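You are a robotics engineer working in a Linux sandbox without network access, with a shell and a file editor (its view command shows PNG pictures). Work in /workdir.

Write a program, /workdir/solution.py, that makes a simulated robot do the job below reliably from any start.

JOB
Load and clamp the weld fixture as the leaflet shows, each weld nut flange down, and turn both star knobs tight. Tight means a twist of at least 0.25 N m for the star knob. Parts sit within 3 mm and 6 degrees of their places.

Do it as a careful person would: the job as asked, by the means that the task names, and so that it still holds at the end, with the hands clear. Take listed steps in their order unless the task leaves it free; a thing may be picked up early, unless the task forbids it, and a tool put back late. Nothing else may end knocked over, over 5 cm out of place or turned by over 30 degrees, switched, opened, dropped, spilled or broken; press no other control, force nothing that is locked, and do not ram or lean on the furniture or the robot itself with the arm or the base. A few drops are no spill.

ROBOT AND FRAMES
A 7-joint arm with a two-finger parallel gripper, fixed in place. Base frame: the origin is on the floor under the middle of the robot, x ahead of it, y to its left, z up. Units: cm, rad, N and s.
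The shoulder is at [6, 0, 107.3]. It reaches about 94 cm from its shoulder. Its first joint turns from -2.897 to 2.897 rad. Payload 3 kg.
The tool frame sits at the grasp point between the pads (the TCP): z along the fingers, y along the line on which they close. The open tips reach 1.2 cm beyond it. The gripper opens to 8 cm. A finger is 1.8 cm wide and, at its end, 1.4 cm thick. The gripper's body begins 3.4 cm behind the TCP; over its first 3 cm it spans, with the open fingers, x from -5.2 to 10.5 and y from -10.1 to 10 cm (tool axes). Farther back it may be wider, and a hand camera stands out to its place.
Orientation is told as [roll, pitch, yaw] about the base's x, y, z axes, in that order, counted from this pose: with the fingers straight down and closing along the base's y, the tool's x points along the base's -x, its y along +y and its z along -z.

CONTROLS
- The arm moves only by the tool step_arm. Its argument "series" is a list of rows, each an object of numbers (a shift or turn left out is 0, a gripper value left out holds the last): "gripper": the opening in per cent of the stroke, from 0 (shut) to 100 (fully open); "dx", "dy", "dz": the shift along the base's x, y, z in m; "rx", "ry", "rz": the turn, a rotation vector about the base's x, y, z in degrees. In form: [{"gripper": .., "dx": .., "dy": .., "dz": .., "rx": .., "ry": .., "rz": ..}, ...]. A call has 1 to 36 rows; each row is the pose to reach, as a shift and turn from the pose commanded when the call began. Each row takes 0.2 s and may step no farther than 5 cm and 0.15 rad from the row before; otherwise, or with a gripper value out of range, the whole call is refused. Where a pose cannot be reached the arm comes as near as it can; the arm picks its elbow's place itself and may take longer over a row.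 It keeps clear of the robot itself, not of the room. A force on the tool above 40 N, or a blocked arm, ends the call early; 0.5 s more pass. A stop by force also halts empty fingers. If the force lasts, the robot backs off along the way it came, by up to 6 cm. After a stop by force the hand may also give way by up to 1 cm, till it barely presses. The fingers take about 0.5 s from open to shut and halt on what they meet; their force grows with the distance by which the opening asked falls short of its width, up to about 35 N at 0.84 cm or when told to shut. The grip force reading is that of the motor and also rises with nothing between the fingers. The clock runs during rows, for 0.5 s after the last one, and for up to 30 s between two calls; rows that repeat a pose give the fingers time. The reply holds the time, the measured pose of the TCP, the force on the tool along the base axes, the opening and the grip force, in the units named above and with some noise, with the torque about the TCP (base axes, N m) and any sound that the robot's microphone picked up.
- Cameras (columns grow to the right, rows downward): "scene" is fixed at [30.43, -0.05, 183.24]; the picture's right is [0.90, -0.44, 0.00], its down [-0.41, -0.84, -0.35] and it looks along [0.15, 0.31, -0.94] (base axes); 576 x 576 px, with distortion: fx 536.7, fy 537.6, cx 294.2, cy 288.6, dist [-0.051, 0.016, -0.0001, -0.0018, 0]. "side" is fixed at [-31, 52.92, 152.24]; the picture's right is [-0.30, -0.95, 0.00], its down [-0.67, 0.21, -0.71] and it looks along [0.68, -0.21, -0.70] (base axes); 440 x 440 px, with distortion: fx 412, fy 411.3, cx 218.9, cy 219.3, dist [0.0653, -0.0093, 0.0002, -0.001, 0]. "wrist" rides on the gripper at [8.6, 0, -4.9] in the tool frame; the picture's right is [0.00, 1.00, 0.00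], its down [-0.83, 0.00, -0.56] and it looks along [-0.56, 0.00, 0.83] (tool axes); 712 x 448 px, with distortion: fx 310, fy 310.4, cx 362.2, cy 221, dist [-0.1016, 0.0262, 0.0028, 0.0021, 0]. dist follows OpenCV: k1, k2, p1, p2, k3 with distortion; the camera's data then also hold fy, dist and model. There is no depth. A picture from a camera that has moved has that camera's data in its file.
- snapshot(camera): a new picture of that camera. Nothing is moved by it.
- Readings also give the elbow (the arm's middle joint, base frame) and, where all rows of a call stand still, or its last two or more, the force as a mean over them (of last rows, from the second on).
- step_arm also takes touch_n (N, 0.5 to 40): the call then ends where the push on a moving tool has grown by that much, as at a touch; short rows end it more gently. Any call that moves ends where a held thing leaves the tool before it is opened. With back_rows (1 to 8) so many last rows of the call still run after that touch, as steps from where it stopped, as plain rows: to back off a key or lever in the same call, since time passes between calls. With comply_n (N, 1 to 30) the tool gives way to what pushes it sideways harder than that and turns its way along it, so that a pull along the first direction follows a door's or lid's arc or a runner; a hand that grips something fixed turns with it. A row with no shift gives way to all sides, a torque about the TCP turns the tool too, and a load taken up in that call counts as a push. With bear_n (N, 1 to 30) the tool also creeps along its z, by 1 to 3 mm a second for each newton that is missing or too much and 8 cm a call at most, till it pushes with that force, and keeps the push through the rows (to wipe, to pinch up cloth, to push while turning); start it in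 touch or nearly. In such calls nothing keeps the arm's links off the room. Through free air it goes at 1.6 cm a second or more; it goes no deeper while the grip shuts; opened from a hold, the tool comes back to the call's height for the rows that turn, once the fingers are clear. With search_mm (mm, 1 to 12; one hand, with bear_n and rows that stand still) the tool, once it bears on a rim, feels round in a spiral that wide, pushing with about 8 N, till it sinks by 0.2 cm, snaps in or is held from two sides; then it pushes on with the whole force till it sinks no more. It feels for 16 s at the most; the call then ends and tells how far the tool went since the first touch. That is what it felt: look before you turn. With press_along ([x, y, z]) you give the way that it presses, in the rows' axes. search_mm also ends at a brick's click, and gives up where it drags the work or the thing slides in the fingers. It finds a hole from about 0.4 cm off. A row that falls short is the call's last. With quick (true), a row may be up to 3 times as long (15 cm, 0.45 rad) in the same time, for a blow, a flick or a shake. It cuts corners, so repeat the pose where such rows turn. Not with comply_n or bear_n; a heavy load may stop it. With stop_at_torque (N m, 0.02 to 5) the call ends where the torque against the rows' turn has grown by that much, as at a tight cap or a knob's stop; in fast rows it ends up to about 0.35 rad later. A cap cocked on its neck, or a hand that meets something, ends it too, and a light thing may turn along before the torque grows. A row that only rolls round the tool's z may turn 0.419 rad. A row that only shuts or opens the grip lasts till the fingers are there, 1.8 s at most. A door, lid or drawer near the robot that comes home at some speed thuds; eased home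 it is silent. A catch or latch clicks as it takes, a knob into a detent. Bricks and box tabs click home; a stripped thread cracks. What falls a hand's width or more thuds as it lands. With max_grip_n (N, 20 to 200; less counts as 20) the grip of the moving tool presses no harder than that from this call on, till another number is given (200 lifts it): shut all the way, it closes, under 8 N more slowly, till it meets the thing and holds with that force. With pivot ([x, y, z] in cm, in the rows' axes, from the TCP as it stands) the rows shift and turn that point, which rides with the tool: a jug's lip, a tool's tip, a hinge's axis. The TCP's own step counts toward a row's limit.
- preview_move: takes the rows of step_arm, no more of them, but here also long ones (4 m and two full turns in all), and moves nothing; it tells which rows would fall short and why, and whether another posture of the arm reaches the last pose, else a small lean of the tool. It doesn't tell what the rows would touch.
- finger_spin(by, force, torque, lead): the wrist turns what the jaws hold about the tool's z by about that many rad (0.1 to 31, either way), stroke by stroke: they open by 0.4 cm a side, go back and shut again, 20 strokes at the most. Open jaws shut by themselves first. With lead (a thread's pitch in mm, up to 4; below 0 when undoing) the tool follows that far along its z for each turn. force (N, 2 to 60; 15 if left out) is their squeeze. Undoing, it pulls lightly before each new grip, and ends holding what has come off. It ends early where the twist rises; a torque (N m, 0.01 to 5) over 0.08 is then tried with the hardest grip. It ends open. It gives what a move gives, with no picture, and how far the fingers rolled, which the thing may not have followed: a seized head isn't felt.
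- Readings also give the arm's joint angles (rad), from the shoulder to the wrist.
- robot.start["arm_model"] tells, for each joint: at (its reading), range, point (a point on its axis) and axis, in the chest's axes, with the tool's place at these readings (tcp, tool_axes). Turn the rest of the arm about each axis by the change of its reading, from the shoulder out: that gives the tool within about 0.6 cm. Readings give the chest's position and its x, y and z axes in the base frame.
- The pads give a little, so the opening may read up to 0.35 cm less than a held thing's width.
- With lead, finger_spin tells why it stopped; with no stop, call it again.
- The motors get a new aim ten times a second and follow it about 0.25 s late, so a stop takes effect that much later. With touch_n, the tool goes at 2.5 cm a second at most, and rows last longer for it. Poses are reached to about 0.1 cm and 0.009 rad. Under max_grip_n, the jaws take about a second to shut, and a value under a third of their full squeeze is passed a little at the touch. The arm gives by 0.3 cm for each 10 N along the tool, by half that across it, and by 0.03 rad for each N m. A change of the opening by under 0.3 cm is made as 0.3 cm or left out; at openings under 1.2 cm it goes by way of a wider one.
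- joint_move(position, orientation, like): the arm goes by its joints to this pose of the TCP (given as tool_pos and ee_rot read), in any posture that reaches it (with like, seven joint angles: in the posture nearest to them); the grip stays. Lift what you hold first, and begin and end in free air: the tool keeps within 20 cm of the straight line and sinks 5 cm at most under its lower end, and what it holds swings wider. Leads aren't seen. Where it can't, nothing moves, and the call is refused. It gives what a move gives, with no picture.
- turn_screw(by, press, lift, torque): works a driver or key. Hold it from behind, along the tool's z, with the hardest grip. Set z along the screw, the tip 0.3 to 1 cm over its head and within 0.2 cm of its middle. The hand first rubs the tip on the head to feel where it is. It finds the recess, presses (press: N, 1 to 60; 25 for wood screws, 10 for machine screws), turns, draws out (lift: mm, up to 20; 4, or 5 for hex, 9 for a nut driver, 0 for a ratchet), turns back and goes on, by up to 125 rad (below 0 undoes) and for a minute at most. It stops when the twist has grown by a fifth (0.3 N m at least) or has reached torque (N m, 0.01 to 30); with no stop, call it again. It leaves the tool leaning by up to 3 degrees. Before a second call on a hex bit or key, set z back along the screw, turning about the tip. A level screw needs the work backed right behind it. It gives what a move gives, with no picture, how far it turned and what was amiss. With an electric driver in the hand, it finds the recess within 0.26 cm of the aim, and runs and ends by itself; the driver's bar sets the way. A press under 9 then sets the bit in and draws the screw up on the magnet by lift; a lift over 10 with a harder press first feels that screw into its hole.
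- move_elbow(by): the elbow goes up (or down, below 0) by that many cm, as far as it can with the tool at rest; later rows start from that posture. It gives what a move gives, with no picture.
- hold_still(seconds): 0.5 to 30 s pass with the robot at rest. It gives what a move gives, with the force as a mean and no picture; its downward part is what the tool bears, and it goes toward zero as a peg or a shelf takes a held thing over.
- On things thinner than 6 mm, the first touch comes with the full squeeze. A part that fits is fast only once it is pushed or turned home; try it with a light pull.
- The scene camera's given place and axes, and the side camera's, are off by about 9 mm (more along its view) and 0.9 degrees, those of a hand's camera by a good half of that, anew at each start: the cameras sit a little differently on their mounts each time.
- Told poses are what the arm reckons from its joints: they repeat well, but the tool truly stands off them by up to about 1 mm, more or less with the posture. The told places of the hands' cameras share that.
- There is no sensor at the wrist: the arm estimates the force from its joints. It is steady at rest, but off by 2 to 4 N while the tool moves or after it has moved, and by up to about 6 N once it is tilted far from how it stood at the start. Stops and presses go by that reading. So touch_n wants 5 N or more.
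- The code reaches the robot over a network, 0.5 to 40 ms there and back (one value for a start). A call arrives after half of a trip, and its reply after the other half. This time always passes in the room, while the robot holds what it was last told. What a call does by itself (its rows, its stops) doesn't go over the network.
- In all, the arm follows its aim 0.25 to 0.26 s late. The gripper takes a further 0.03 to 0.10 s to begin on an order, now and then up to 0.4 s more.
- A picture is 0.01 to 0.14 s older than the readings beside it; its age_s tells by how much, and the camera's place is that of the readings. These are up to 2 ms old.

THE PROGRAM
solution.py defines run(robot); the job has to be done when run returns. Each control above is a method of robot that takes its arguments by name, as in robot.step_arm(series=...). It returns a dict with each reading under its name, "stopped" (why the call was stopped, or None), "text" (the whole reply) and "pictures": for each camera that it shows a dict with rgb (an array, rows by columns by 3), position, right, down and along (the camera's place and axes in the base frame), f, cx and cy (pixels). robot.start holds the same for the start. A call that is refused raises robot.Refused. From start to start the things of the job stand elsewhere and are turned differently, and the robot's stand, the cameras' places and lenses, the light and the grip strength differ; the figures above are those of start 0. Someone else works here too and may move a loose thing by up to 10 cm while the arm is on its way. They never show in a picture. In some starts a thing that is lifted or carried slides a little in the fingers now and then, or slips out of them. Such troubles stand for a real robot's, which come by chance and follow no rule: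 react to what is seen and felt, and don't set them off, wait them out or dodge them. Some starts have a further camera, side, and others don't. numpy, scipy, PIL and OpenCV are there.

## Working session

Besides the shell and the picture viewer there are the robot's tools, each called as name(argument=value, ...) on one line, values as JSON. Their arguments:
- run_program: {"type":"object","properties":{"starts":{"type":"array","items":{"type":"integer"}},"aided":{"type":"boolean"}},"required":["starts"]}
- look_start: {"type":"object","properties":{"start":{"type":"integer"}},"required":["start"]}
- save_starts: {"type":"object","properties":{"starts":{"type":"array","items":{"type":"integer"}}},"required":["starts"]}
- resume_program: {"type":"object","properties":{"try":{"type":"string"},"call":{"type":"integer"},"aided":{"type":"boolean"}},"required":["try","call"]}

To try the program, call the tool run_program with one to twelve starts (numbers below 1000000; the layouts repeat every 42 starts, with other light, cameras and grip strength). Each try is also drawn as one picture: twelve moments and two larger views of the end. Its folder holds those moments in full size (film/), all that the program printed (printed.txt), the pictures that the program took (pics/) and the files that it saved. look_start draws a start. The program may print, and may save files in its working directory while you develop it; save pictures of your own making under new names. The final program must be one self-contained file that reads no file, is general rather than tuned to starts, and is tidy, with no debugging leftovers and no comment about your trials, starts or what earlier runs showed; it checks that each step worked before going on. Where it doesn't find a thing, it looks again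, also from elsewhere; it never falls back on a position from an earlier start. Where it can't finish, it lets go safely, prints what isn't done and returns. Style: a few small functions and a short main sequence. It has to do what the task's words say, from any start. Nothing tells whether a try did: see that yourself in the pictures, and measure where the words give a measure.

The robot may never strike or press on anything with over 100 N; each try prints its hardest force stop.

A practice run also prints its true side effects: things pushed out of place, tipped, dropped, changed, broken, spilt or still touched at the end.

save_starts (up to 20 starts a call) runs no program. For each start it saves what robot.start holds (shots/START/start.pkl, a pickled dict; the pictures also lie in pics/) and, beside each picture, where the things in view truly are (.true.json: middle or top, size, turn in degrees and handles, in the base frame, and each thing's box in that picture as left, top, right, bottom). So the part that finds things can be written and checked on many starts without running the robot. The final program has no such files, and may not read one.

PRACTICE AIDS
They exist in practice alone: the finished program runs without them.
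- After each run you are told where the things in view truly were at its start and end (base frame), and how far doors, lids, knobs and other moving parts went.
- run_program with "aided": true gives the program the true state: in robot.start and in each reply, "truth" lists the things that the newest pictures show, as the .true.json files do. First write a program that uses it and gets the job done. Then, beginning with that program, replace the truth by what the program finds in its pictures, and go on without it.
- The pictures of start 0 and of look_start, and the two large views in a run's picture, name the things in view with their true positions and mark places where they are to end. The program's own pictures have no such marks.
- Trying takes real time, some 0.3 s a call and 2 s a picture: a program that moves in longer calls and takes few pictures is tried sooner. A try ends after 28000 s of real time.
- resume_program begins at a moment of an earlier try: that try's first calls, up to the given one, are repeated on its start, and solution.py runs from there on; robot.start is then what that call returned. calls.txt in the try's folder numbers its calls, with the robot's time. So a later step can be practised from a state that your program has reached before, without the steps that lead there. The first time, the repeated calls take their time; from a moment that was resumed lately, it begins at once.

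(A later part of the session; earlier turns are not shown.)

```bash
cd /workdir && sed -n 900,1502p solution.py
```

```text
    square = rise(max(0, floor + 0.2 - apply(square @ askew, hand_corners(3))[:, 2].min())) @ square
    points = between_jaws(skin, square)
    if not len(points):
        return None
    width, centre = np.ptp(points[:, 1]), (0, (points[:, 1].min() + points[:, 1].max()) / 2, 0)
    square, (hold, breadth) = square @ pose(centre), bite(points - centre, askew)
    opening = 2 * abs(between_jaws(skin, square @ askew)[:, 1]).max(initial=0) + play
    if hold < 0.22 or not width + 0.8 * play < opening < 7.9 or not usable(square @ askew, 0.6):
        return None
    roll, _, yaw = abs(turn_of(askew))
    off_middle = norm(apply(inv(square), thing.middle)[::2] - (0, 0.3))
    swing = yaw * (0.3 if PERIOD[thing.kind] < 2 else 0.4 * thing.shape.radius) + 2 * yaw ** 2
    cost = (0.6 * lean_of(square) + 8 * strain(square @ askew) + 4 * roll + swing
            + 0.3 * off_middle + 2.5 * max(0.7 - hold, 0) + 1.5 * (breadth < 0.7))
    return Grasp(inv(thing.pose) @ square @ askew, inv(square) @ thing.pose, width, opening, cost)


def rough_grasps(thing, holds, play):
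    skin = apply(thing.pose, thing.shape.skin)
    return [grasp for hold in holds if (grasp := rough_grasp(thing, skin, *hold, play))]


def random_holds(thing):
    """Tool poses that are square to a part, each with a turn by which the jaws come askew."""
    skin = apply(thing.pose, thing.shape.skin)
    axes = [spin(a)[:3, 0] for a in np.arange(0, 2 * PI - 0.01, min(PERIOD[thing.kind], PI) / 2)] + [UP, -UP]
    axes = np.array(axes) @ thing.pose[:3, :3].T
    odds = np.exp(-4 * abs(axes[:, 2])) * (np.ptp(skin @ axes.T, axis=0) < 7.6) * (abs(axes[:, 2]) < 0.9) + 1e-9
    for y in CHANCE.choice(axes, 14000, p=odds / odds.sum()):
        x, square = np.cross(UP, y) / np.hypot(*y[:2]), pose(CHANCE.choice(skin))
        square[:3, :3] = np.c_[x, y, np.cross(x, y)]
        lean, *shift = CHANCE.uniform((-0.6, -0.6, 0, -0.8), (1, 0.6, 0, 0.8))
        askew = CHANCE.normal(0, (0.16, 0, 0.45)) * CHANCE.choice((0, 0.5, 1))
        yield square @ pose(turn=(0, lean, 0)) @ pose(shift), pose(turn=askew)


def nearby_holds(thing, grasp):
    square, askew = thing.pose @ inv(grasp.held), turn_of(grasp.held @ grasp.tool)
    for x, z, lean, roll, yaw in CHANCE.normal(0, (0.2, 0.15, 0.06, 0.02, 0.05), (150, 5)):
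        yield square @ pose((x, 0, z), (0, lean, 0)), pose(turn=askew + (roll, 0, yaw))


def plan_release(held, width):
    """How to tilt the hand so that the held part, let go on the bench, ends most nearly upright.

    Gives the cost of that, the direction of the tool that is then up, and the part's once it is at rest.
    """
    ups = TILTS @ held.pose[:3, :3]
    ends = held.shape.settled(ups)
    part, hand = (np.min(TILTS @ points.T, axis=2)
                  for points in (apply(held.pose, held.shape.corners), hand_corners(width + 0.7)))
    tilt, drop = np.arccos(ends[..., 2]), (part - hand + 0.2).clip(0)
    cost = (4 * np.maximum(tilt, gaussian_filter(tilt, 1.5, mode="nearest")) + drop + drop ** 2 / 2
            + norm(ups - ends, axis=2) + abs(TILTS) @ (0.3, 1, 0))
    best = np.unravel_index(cost.argmin(), cost.shape)
    return cost[best], TILTS[best], ends[best]


def best_picks(thing, options, space, least, count):
    """Of (cost, grasp, target) options, so many that do best once tight gaps and jams count as a cost."""
    best, rooms, itself, sunk = [], {}, Space([thing]), buried(thing.shape, thing.pose, space.things)
    for cost, grasp, target in sorted(options, key=lambda option: option[0]):
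        limit = best[-1][0] if len(best) == count else np.inf
        if cost > limit:
            break
        if grasp not in rooms:
            way = above(thing.pose @ grasp.tool, 5)
            rooms[grasp] = space.room(way, grasp.opening) if itself.room(way, grasp.opening) > 0.05 else 0
        cost += 3 * max(0.6 - rooms[grasp], 0)
        if rooms[grasp] > least and cost < limit:
            room = 2 if target is None else space.room(above(target @ grasp.tool, 5), grasp.width + 0.3)
            jam = buried(thing.shape, thing.pose @ grasp.tool @ grasp.held, space.things) - sunk
            if room > 0.03:
                best.append((cost + max(0.5 - room, 0) + np.clip(100 * jam, 0, 3), grasp, target))
                best = sorted(best, key=lambda option: option[0])[:count]
    return [option[1:] for option in best]


def plan_load(thing, goal, space, now):
    """A grasp that takes a part from where it lies to its goal, and the goal as turned to suit it."""
    options = []
    targets = [goal @ spin(a) for a in np.arange(0, 2 * PI - 0.01, max(PERIOD[thing.kind], PI / 6))]
    for grasp in square_grasps(thing.kind):
        pick = thing.pose @ grasp.tool
        if lean_of(pick) < 0.8 and abs(pick[2, 1]) < 0.3 and usable(pick):
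            for target in targets:
                put = target @ grasp.tool
                turns = np.abs(np.diff([wrist_turn(T) for T in (now, pick, put)])).sum()
                if usable(put):
                    options.append((grasp.cost + lean_of(pick) + 0.03 * turns, grasp, target))
    return next(iter(best_picks(thing, options, space, 0.1, 1)), (None, None))


def plan_fetch(thing, space, play):
    """A grasp that gets a part out of where it lies, and lets it be set down as nearly upright as may be."""
    best, holds = [], random_holds(thing)
    for count in (12, 6, 3, 1):
        grasps = best + rough_grasps(thing, holds, play)
        options = [(g.cost + plan_release(Thing(thing.kind, g.held), g.width)[0], g, None) for g in grasps]
        best = [grasp for grasp, _ in best_picks(thing, options, space, play / 7 - 0.02, count)]
        holds = [hold for grasp in best for hold in nearby_holds(thing, grasp)]
    return best[0] if best else None


def plan_drag(thing, space):
    """Where the shut fingers may press on a part, and the shift that leaves most room to take it."""
    skin, itself = apply(thing.pose, thing.shape.skin), Space([thing])
    grasps = sorted(rough_grasps(thing, random_holds(thing), 0.7), key=lambda grasp: grasp.cost)[:600:15]

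    def cost(shift):
        path = [pose(s * shift) @ thing.pose for s in np.linspace(0, 1, 6)]
        sunk = [buried(thing.shape, T, space.things) for T in path]
        fingers, hand = (max([0] + [space.gap(path[-1] @ g.tool, hand_boxes(g.opening)[:n]) for g in grasps])
                         for n in (4, None))
        return 100 * (max(sunk) - sunk[0]) + 0.02 * norm(shift) - min(fingers, 0.3) - min(hand, 1)

    for shift in sorted(CHANCE.normal(0, (3, 3, 0), (250, 3)), key=cost)[:20]:
        for point in sorted(CHANCE.choice(skin, 400), key=lambda point: norm((point - thing.middle)[:2]))[:200]:
            T = pose(point + 1.2 * UP, CHANCE.normal(0, (0.1, 0.1, 0))) @ spin(CHANCE.uniform(-PI, PI)) @ DOWN
            while itself.room([T], 0) < 0.05:
                T = rise(0.1) @ T
            path = above(T, 3) + between(rise(-0.3) @ T, pose(shift - 0.3 * UP) @ T, 1)
            if all(map(usable, path)) and space.room(path, 0) > 0.1:
                return T, shift
    return None, None


def way_out(T):
    """The poses through which the open hand backs off from T."""
    back = T @ rise(-3)
    return [back, rise(max(0, 5 - (back - T)[2, 3])) @ back]


def handy(thing, goal, space, now):
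    """Whether a part lies so that it can be loaded or, if on its side, be stood up by leaning the hand over."""
    x, y, z = thing.pose[:3, 2]
    if z > 0.99:
        return plan_load(thing, goal, space, now)[0] is not None
    return abs(z) > 0.7 or usable(pose(thing.middle, (0, 0, np.arctan2(-y, -x))) @ pose(turn=(0, -0.4, 0)) @ DOWN)


def plan_rest(held, width, now, spots, clearances, space, goal, top):
    """The tool pose in which to let the held part go: where it can be loaded from, or has room to be turned on."""
    _, up, end = plan_release(held, width)
    shape, tool = held.shape, tipping(DOWN[:3, :3] @ up, UP) @ DOWN
    tool = standing(tool, np.vstack([apply(held.pose, shape.corners), hand_corners(width + 0.7) - 0.2 * up]))
    over = standing(tool @ held.pose, box(*shape.bounds[0].T), 0.6)
    middle = pose(apply(over, shape.middle))
    rest = standing(middle @ tipping(over[:3, :3] @ end, UP) @ inv(middle) @ over, shape.corners)
    upright = rest[2, 2] > 0.99 and over[2, 2] > 0.95
    costs = norm(spots - now[:3, 3], axis=1) - 6 * clearances.clip(0, 5 if upright else 12)
    yaw_now = wrist_turn(now) + bearing(now[:3, 3])
    for _, x, y, yaw in sorted((cost + 4 * abs(yaw - yaw_now), *spot[:2], yaw)
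                               for cost, spot in zip(costs, spots) for yaw in np.arange(-8, 11) / 2):
        place = pose((x, y, 0), (0, 0, yaw))
        T = place @ tool
        if (usable(T) and on_bench(space.things[0], top, apply(place @ rest, shape.corners))
                and space.gap(place @ over, shape.bounds) > 1.5
                and space.room(above(T, 5) + way_out(T), width + 0.7) > 0.55
                and all(handy(Thing(held.kind, place @ spin(a) @ rest), goal, space, T) for a in (0, -0.3, 0.3))):
            return T
    return None


def plan_strokes(held, goal, space, ways):
    """Of so many ways round to hold a knob on its stud, the one with most room for strokes, and their length (rad)."""
    def worth(option):
        path = [option[0] @ spin(-a) @ inv(held.pose) for a in np.linspace(0, option[1], 13)]
        if not all(map(usable, path)) or wrist_turn(path[0]) < wrist_turn(path[-1]):
            return -9
        return min(space.room(path, KNOB_CLEAR), 0.2) + 0.04 * option[1] - 0.005 * abs(wrist_turn(path[6]) - 0.8)

    return max(((goal @ spin(2 * PI * k / ways), n * PI / 3) for k in range(ways) for n in (1, 2)), key=worth)


def plan_route(start, goal, space, opening, held):
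    """Poses that lead from start to goal, as low and as straight as the things allow."""
    room = min(0.9, 0.9 * space.room([start, goal], opening, held))
    reach = min(0, leeway(start), leeway(goal)) - 0.1
    ways = itertools.product((0, 1.5, 3, 5, 8, 12, 18, 26), (0, 8, 18, -10), (0, 8, 18, -10), (False, True))
    for lift, *pulls, sloping in sorted(ways, key=lambda way: np.abs(way) @ (3, 1, 1, 3)):
        up, over = (rise(lift + (0 if sloping else max(start[2, 3], goal[2, 3]) - T[2, 3])) @ T for T in (start, goal))
        route = [up, pose(-pulls[0] * outward(up)) @ up, pose(-pulls[1] * outward(over)) @ over, over, goal]
        path = [T for A, B in zip([start] + route, route) for T in between(A, B, 2)]
        if all(leeway(T) > reach for T in path) and space.room(path, opening, held) >= room:
            return route
    return None


# ---------------------------------------------------------------- the job

# The leaflet's steps: the part, its places in the fixture's frame, and how far over them it meets its guide.
STEPS = {"pin": ([(-10.3, 0, 1.78), (10.3, 0, 1.78)], 1.7),
         "block": ([(0, 0, 1.33)], 2.6),
         "pillar": ([(0, 0, 2.25)], 2.9),
         "doubler": ([(-5.8, 0, 3.03), (5.8, 0, 3.03)], 1.55),
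         "nut": ([(x, 0, 4.38) for x in (-7.3, -4.3, 4.3, 7.3)], 1.4),
         "bracket": ([(0, 0, 3.03)], 1.15),
         "cleat": ([(-5.8, -4, 2.43), (5.8, -4, 2.43)], 1.25),
         "strap": ([(-12.8, 4.2, 4.13), (12.8, 4.2, 4.13)], 2.35),
         "knob": ([(-12.8, 4.2, 5.33), (12.8, 4.2, 5.33)], 1.15)}
PARTS = [kind for kind, (places, _) in STEPS.items() for _ in places]
PITCH, TWIST = 0.125, 0.6           # of the studs' thread (cm); to which the knobs are turned (N m)
LOOKOUTS = [(0, -10), (-30, -10), (-48, -8), (-36, 12), (0, 12), (36, 12), (48, -8), (30, -10)]     # cover the bench
EMPTY = 0.1                         # shut jaws that read less than this hold nothing


class Station:
    """The arm and what is known of the bench."""

    def __init__(self, robot):
        self.arm = Arm(robot)
        self.things = []            # the fixture, the pins' holder, the leaflet, then the parts
        self.held = None            # the part in the hand, with its pose in the tool's frame
        self.top = None             # which cells of the grid lie on the bench
        self.scene = SHOULDER       # where a part was last handled

    @property
    def fixture(self):
        return self.things[0]

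    def others(self, thing):
        return [other for other in self.things if other is not thing]

    def goals(self, kind):
        """The places for parts of a kind that are still empty."""
        seated = [thing.pose for thing in self.things if thing.kind == kind and not thing.loose]
        places = [self.fixture.pose @ pose(place) for place in STEPS[kind][0]]
        return [goal for goal in places if all(norm((goal - T)[:3, 3]) > 1 for T in seated)]

    def missing(self):
        kinds = list(PARTS)
        for thing in self.things[3:] + [self.held] * bool(self.held):
            kinds.remove(thing.kind)
        return kinds

    def go(self, goal, opening=None):
        """Move clear of all things; tells whether the joints let the tool get there."""
        route = plan_route(self.arm.pose, goal, Space(self.things), max(opening or 0, self.arm.opening), self.held)
        need(route, "there is no free way")
        there = self.arm.move(*route, opening=opening)
        need(there or not self.arm.reply["stopped"], f"a move {self.arm.reply['stopped']}".split(";")[0])
        return there

    def travel(self, goal, opening=None):
        """Go to a pose, by way of a fresh posture if the present one won't do."""
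        if self.arm.twisted and not self.held or not self.go(goal, opening):
            high = pose(SHOULDER + 48 * outward(self.arm.pose), turn_of(self.arm.pose))
            self.go(high)
            need(self.arm.pose[2, 3] > BENCH + 20, "the arm can't get up")
            self.arm.untwist(high)
            need(self.go(goal, opening), "the arm doesn't reach")

    def look_at(self, point, distance, yaw, lean):
        """A picture of a point, from as near to the asked viewpoint as reach and room allow."""
        T, space = facing(point, distance, yaw, lean), Space(self.things)
        for _ in range(40):
            if leeway(T) > 1.5 and space.room([T], 8) > 1.5:
                break
            T = pose(np.sign(42 - radius(T[:3, 3])) * outward(T)) @ T
        self.travel(T, 8)
        return self.arm.look()


def sight_fixture(view, starts):
    shape = SHAPES["fixture"]
    return max((fit([view], shape, slide([view], shape, T, 2.5)[1], (1, 1, 1, 0.04, 0.04, 0.04)) for T in starts),
               key=lambda f: f[1], default=(None, 0))


def first_sight(arm):
    """A picture from high over the fixture, and the fixture's pose in it."""
    spots = [T[:3, 3] for picture in arm.robot.start["pictures"].values() for T in plate_poses(View(picture))[:1]]
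    spots += [(SHOULDER[0] + 58 * np.cos(a), 58 * np.sin(a), BENCH) for a in (0, 0.7, -0.7)]
    arm.move(rise(max(0, 108 - arm.pose[2, 3])) @ arm.pose, opening=8)
    for spot in spots:
        arm.move(facing(spot, 46, bearing(spot), -0.15))
        view = arm.look()
        T, score = sight_fixture(view, plate_poses(view))
        if score > 0.5:
            return view, inv(view.camera) @ T
    raise Setback("the fixture is not to be seen")


def survey(station):
    """Look over the bench, work out how the camera sits, and find the fixture, the leaflet and the parts."""
    arm, sightings = station.arm, [first_sight(station.arm)]
    views = [sightings[0][0]]

    def update(leaflet_views):
        arm.mount, F = calibrate(sightings)
        for view in views:
            view.camera = view.told @ arm.mount
        station.things[:2] = Thing("fixture", F, False), Thing("holder", F, False)
        if leaflet_views:
            station.things[2:] = [find_leaflet(leaflet_views, station.fixture)]

    update(views)
    round_fixture = [(0, 0, 27, -PI / 2, -0.1), (0, 0, 27, PI / 2, -0.1), (0, -2, 27, PI, -0.35)]
    for x, y, distance, turn, lean in round_fixture + [(x, y, 33, 0, -0.25) for x, y in LOOKOUTS]:
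        F = station.fixture.pose
        views.append(station.look_at(apply(F, (x, y, 0)), distance, turn_of(F)[2] + PI / 2 + turn, lean))
        T, score = sight_fixture(views[-1], [F])
        if score > 0.5:
            sightings.append((views[-1], inv(views[-1].camera) @ T))
            update(None)
    update(views)
    station.top = bench_top(views, station.things)
    station.things += find_parts(views, station.things, station.missing(), station.top)


def review(station, point, least=0.45):
    """Look at the bench round a point anew: forget the parts that are gone, and find the missing ones."""
    views = [station.look_at(point, 25, bearing(point) + a, -0.05) for a in (-0.9, 0.3, 1.5)]
    for thing in [thing for thing in station.things if thing.loose and norm((thing.middle - point)[:2]) < 16]:
        showing = [view for view in views if view.shows([thing.middle])[0]]
        if showing and likeness(showing, thing, station.others(thing)) < 0.4:
            station.things.remove(thing)
    station.things += find_parts(views, station.things, station.missing(), station.top, point, least)


def find(station, kind):
    """The loose parts of a kind. While one is missing, the bench is searched again, nearest spots first."""
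    spots = apply(station.fixture.pose, box((0, -21, 21, -42, 42), (-12, 12), [0]))
    for spot in sorted(spots, key=lambda spot: norm(spot - station.scene)):
        if kind in station.missing():
            review(station, spot)
    if kind in station.missing():
        review(station, station.fixture.middle, least=0.33)
    parts = [thing for thing in station.things if thing.kind == kind and thing.loose]
    return [thing for thing in parts if on_plate(station.fixture, thing.middle)] or parts


def pick(station, thing, grasp):
    """Take a part, after a last look at it from close by."""
    arm, station.scene = station.arm, thing.middle
    station.travel(lifted(thing.pose @ grasp.tool, 5), grasp.opening)
    station.things.remove(thing)
    view = arm.look()
    slack = (1, 1, 0.05, 0.005, 0.005, 0.002 if thing.kind == "pin" and thing.pose[2, 2] > 0.8 else 0.2)
    starts = [slide([view], thing.shape, T, 0.6, station.things)[1] for T in lookalikes(thing)]
    seen, score = max((fit([view], thing.shape, T, slack, station.things) for T in starts), key=lambda f: f[1])
    need(score > 0.3 and norm((seen - thing.pose)[:3, 3]) < 1, f"the {thing.kind} is not where it was")
    T = seen @ grasp.tool
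    need(arm.move(lifted(T, 4), T, step=0.5, touch_n=10), f"the way down to the {thing.kind} is blocked")
    x, _, z = (inv(arm.pose) @ T)[:3, 3]
    if not (arm.grip(0, 20) and arm.grip(0)):
        arm.grip(arm.opening + 0.7)
        raise Setback(f"the {thing.kind} jams between the jaws")
    need(arm.opening > EMPTY, f"the grip missed the {thing.kind}")
    station.held = Thing(thing.kind, pose((x, 0, z)) @ grasp.held)
    need(arm.move(lifted(arm.pose, 5)), f"the {thing.kind} didn't come up")


def let_go(station):
    """Open the jaws round the part and draw the hand back."""
    arm = station.arm
    station.scene = apply(arm.pose, station.held.middle)
    arm.grip(arm.opening + 0.7)
    station.held = None
    arm.move(*way_out(arm.pose))


def set_down(station):
    """Put the held part on a free spot of the bench, as upright as may be, and see how it came to lie."""
    arm, cells = station.arm, apply(station.fixture.pose, GRID)
    taken = np.vstack([cells[~station.top]] + [apply(thing.pose, thing.shape.skin) for thing in station.things])
    taken = np.vstack([taken, station.scene])
    spots = cells.reshape(*GRID_SIZE, 3)[::4, ::4].reshape(-1, 3)
    clearances = KDTree(taken[:, :2]).query(spots[:, :2])[0]
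    good = (clearances > 3) & (abs(radius(spots) - 54) < 14)
    goal = station.goals(station.held.kind)[0]
    T = plan_rest(station.held, arm.opening, arm.pose, spots[good], clearances[good], Space(station.things), goal,
                  station.top)
    need(T is not None, "there is no free spot on the bench")
    station.travel(lifted(T, 3))
    arm.move(T, step=0.3, touch_n=6)
    let_go(station)
    review(station, station.scene)


def in_hand(view, held):
    """The pose of the held part in the tool's frame: as it was gripped, unless it has clearly slid."""
    def fitted(H, slack):
        T, score = fit([view], held.shape, view.tool @ H, slack, axes=view.tool, blurs=(5, 3, 2, 1.5, 1.5))
        return inv(view.tool) @ T, score

    H, score = fitted(held.pose, (0.035, 0.1, 0.035, 0.002, 0.002, 0.002))
    slid = max((fitted(pose((x, 0, z), (0, tip, 0)) @ held.pose, (0.1, 0.05, 0.1, 0.003, 0.05, 0.003))
                for x in (0, -0.4, 0.4) for z in (0, 0.4, 0.8) for tip in (0, -0.2, 0.2)), key=lambda f: f[1])
    if slid[1] > score + min(0.17, 0.3 * score):
        H, score = slid
    need(score > 0.25, f"the {held.kind} sits oddly in the hand")
    return H


def insert(station, target):
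    """Lower the held part over its guides, feeling for them where it lands on one."""
    arm, held, F = station.arm, station.held, station.fixture.pose
    high = 0.92 if held.kind == "knob" else 0.27
    hover = rise(max(BENCH + 8.2 - target[2, 3], STEPS[held.kind][1] + 1.3))
    station.travel(hover @ target @ inv(held.pose))
    for _ in range(3):
        view = arm.look()
        held.pose = in_hand(view, held)
        others = station.things[1:] + [Thing(held.kind, view.tool @ held.pose)]
        seen, _ = fit([view], station.fixture.shape, F, (0.3, 0.3, 0.02, 0.002, 0.002, 0.005), others,
                      blurs=(4, 3, 2, 1.5, 1.5))
        T = seen @ inv(F) @ target @ inv(held.pose)
        need(Space(station.things).room(above(T, 3), arm.opening) > 0, f"the {held.kind} has slid too far")
        arm.move(hover @ T, rise(-0.6) @ T, step=0.25, touch_n=7)
        for _ in range(3):
            level = arm.pose[2, 3]
            if level > T[2, 3] + high and arm.opening > EMPTY:
                arm.send([arm.aim] * 3, bear_n=10, search_mm=4)
            if arm.pose[2, 3] > level - 0.2:
                break
        need(arm.opening > EMPTY, f"the {held.kind} slipped out")
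        if (arm.pose - T)[2, 3] < high:
            return
        arm.move(hover @ T)
    raise Setback(f"the {held.kind} won't go down")


def tighten(station, target, stroke):
    """Screw the held knob down, stroke by stroke, till it has twice stood the twist; lets go and gives its pose."""
    arm, grip, stops = station.arm, inv(station.held.pose), 0
    T = pose((arm.pose @ station.held.pose)[:3, 3], turn_of(target))
    lead = PITCH * stroke / (2 * PI)
    try:
        for _ in range(int(12 * 2 * PI / stroke)):
            need(2.9 < arm.opening < 4.1, "the knob is not between the jaws")
            path = [rise(-lead * s) @ T @ spin(-stroke * s) @ grip for s in np.linspace(0, 1, 18)[1:]]
            stops = 0 if arm.send(path, stop_at_torque=TWIST, touch_n=15) else stops + 1
            turned = -turn_of(inv(T) @ arm.pose @ inv(grip))[2]
            need(not stops or arm.reply["stopped"], "the hand can't follow the stroke")
            if stops == 2:
                return pose(target[:3, 3], turn_of(T @ spin(-turned)))
            T = rise(-min(lead, (T - target)[2, 3])) @ T @ spin((PI / 6 - turned) % (PI / 3) - PI / 6)
            arm.grip(KNOB_CLEAR)
            arm.move(T @ grip)
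            arm.grip(0, 30)
        raise Setback("the knob doesn't get tight")
    finally:
        let_go(station)


def sits(kind, T, goal):
    """Whether a part at T is in its place."""
    off, period = inv(goal) @ T, PERIOD[kind]
    yaw = (np.arctan2(off[1, 0], off[0, 0]) + period / 2) % period - period / 2
    return norm(off[:3, 3]) < 0.27 and off[2, 2] > np.cos(0.09) and (abs(yaw) < 0.09 or kind in ("pin", "knob"))


def check_seat(station, thing):
    """Make sure that a part that has been let go sits as it should, if need be with a second look."""
    views, slack = [station.arm.look()], (0.2, 0.2, 0.05, 0.03, 0.03, 0.1)
    starts = [thing.pose @ spin(a) for a in ((0, -0.35, 0.35) if PERIOD[thing.kind] < 2 else (0,))]
    for turn in (0.8, -0.8, None):
        T, score = max((fit(views, thing.shape, T, slack, station.things) for T in starts), key=lambda f: f[1])
        if score > 0.5 and sits(thing.kind, T, thing.pose):
            return station.things.append(thing)
        if turn:
            views.append(station.look_at(thing.middle, 20, bearing(thing.middle) + turn, -0.2))
    raise Setback(f"the {thing.kind} doesn't sit in its place")


def seat(station, thing, grasp, target):
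    """Take a part, put it in its place and make sure that it sits there."""
    pick(station, thing, grasp)
    need(abs(station.arm.opening - grasp.width) < 0.25, f"the {thing.kind} is not held square")
    if thing.kind == "knob":
        target, stroke = plan_strokes(station.held, target, Space(station.things), 24)
        insert(station, target)
        target = tighten(station, target, stroke)
    else:
        insert(station, target)
        let_go(station)
    check_seat(station, Thing(thing.kind, target, loose=False))


def screw_home(station, knob, goal):
    """Take hold of a knob that is on its stud already, and turn it tight."""
    off, held = inv(goal) @ knob.pose, Thing("knob", next(square_grasps("knob")).held)
    target, stroke = plan_strokes(held, goal @ spin(turn_of(off)[2]), Space(station.others(knob)), 6)
    T, station.scene = rise(off[2, 3]) @ target @ inv(held.pose), knob.middle
    station.travel(rise(4) @ T, KNOB_CLEAR)
    need(station.arm.move(T, step=0.5, touch_n=10), "the way down to the knob is blocked")
    station.arm.grip(0, 30)
    station.things.remove(knob)
    station.held = held
    check_seat(station, Thing("knob", tighten(station, target, stroke), loose=False))


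def drag(station, thing):
    """Press on a hemmed-in part with the shut fingers, and draw it to where it has more room."""
    arm, station.scene = station.arm, thing.middle
    T, shift = plan_drag(thing, Space(station.others(thing)))
    if T is not None:
        arm.grip(0, 20)
        station.travel(rise(3) @ T)
        arm.move(rise(-0.6) @ T, step=0.3, touch_n=6)
        pressed = rise(-0.45) @ arm.pose
        arm.move(pressed, pose(shift) @ pressed, step=0.4, touch_n=28)
        arm.move(rise(5) @ arm.pose)
    station.things.remove(thing)
    review(station, station.scene)


def fetch(station, parts):
    """Move one of the parts, or else a thing that hems one in, to a free spot; failing that, drag one."""
    skin = KDTree(np.vstack([apply(thing.pose, thing.shape.skin) for thing in parts]))
    neighbours = [thing for thing in station.things if thing.loose and thing not in parts
                  and skin.query(apply(thing.pose, thing.shape.skin))[0].min() < 2]
    for things, play in ((parts, 0.7), (neighbours, 0.7), (parts, 0.25)):
        for thing in things:
            grasp = plan_fetch(thing, Space(station.others(thing)), play)
            if grasp:
                pick(station, thing, grasp)
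                return set_down(station)
    drag(station, parts[0])


def uncover(station, kind):
    """Move a part that lies aslant, as it may lie on the missing one."""
    covers = [thing for thing in station.things if thing.loose and abs(thing.pose[2, 2]) < 0.997]
    if not covers:
        raise Stuck(f"a {kind} is not to be found")
    fetch(station, sorted(covers, key=lambda thing: -thing.shape.radius))


def advance(station, kind, goal):
    """Bring a part to its place, or else to where it can be taken for that."""
    parts = sorted(find(station, kind), key=lambda thing: norm(thing.middle - goal[:3, 3]))
    if not parts:
        return uncover(station, kind)
    off = inv(goal) @ parts[0].pose
    if kind == "knob" and norm(off[:2, 3]) < 0.4 and off[2, 2] > 0.98:
        return screw_home(station, parts[0], goal)
    if sits(kind, parts[0].pose, goal):
        parts[0].loose = False
        return
    for thing in parts:
        grasp, target = plan_load(thing, goal, Space(station.others(thing)), station.arm.pose)
        if grasp:
            return seat(station, thing, grasp, target)
    fetch(station, parts)


def recover(station):
    """After a setback: put down what is still held, and see how things lie."""
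    arm = station.arm
    if station.held:
        arm.grip(0)
        station.scene = np.r_[arm.pose[:2, 3], BENCH]
        if arm.opening < EMPTY:
            station.held = None
    arm.move(rise(max(0, BENCH + 11 - arm.pose[2, 3])) @ arm.pose)
    if station.held:
        set_down(station)
    else:
        review(station, station.scene)


def load(station, kind):
    """Fill the next empty place for a part of this kind, setting things right after each setback."""
    goals, upset = station.goals(kind), False
    for _ in range(16):
        try:
            if upset:
                recover(station)
            upset = False
            advance(station, kind, goals[0])
        except Setback as setback:
            print(f"{kind}: {setback}")
            upset = True
        if len(station.goals(kind)) < len(goals):
            return
    raise Stuck(f"a {kind} could not be loaded")


def withdraw(station):
    """Lower what is still held till it touches, let it go, and lift the hand clear."""
    arm = station.arm
    if station.held:
        arm.move(standing(arm.pose, hand_corners(arm.opening), 0.2), step=0.3, touch_n=6)
        let_go(station)
    arm.move(rise(max(0, BENCH + 24 - arm.pose[2, 3])) @ arm.pose)


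def run(robot):
    station, left = Station(robot), list(PARTS)
    try:
        survey(station)
        while left:
            load(station, left[0])
            left.pop(0)
        print("The fixture is loaded and both knobs are tight.")
    except (Setback, Stuck) as trouble:
        print(f"Stopped, because {trouble}. Not done: {', '.join(left)}.")
    finally:
        with contextlib.suppress(Setback):
            withdraw(station)
```

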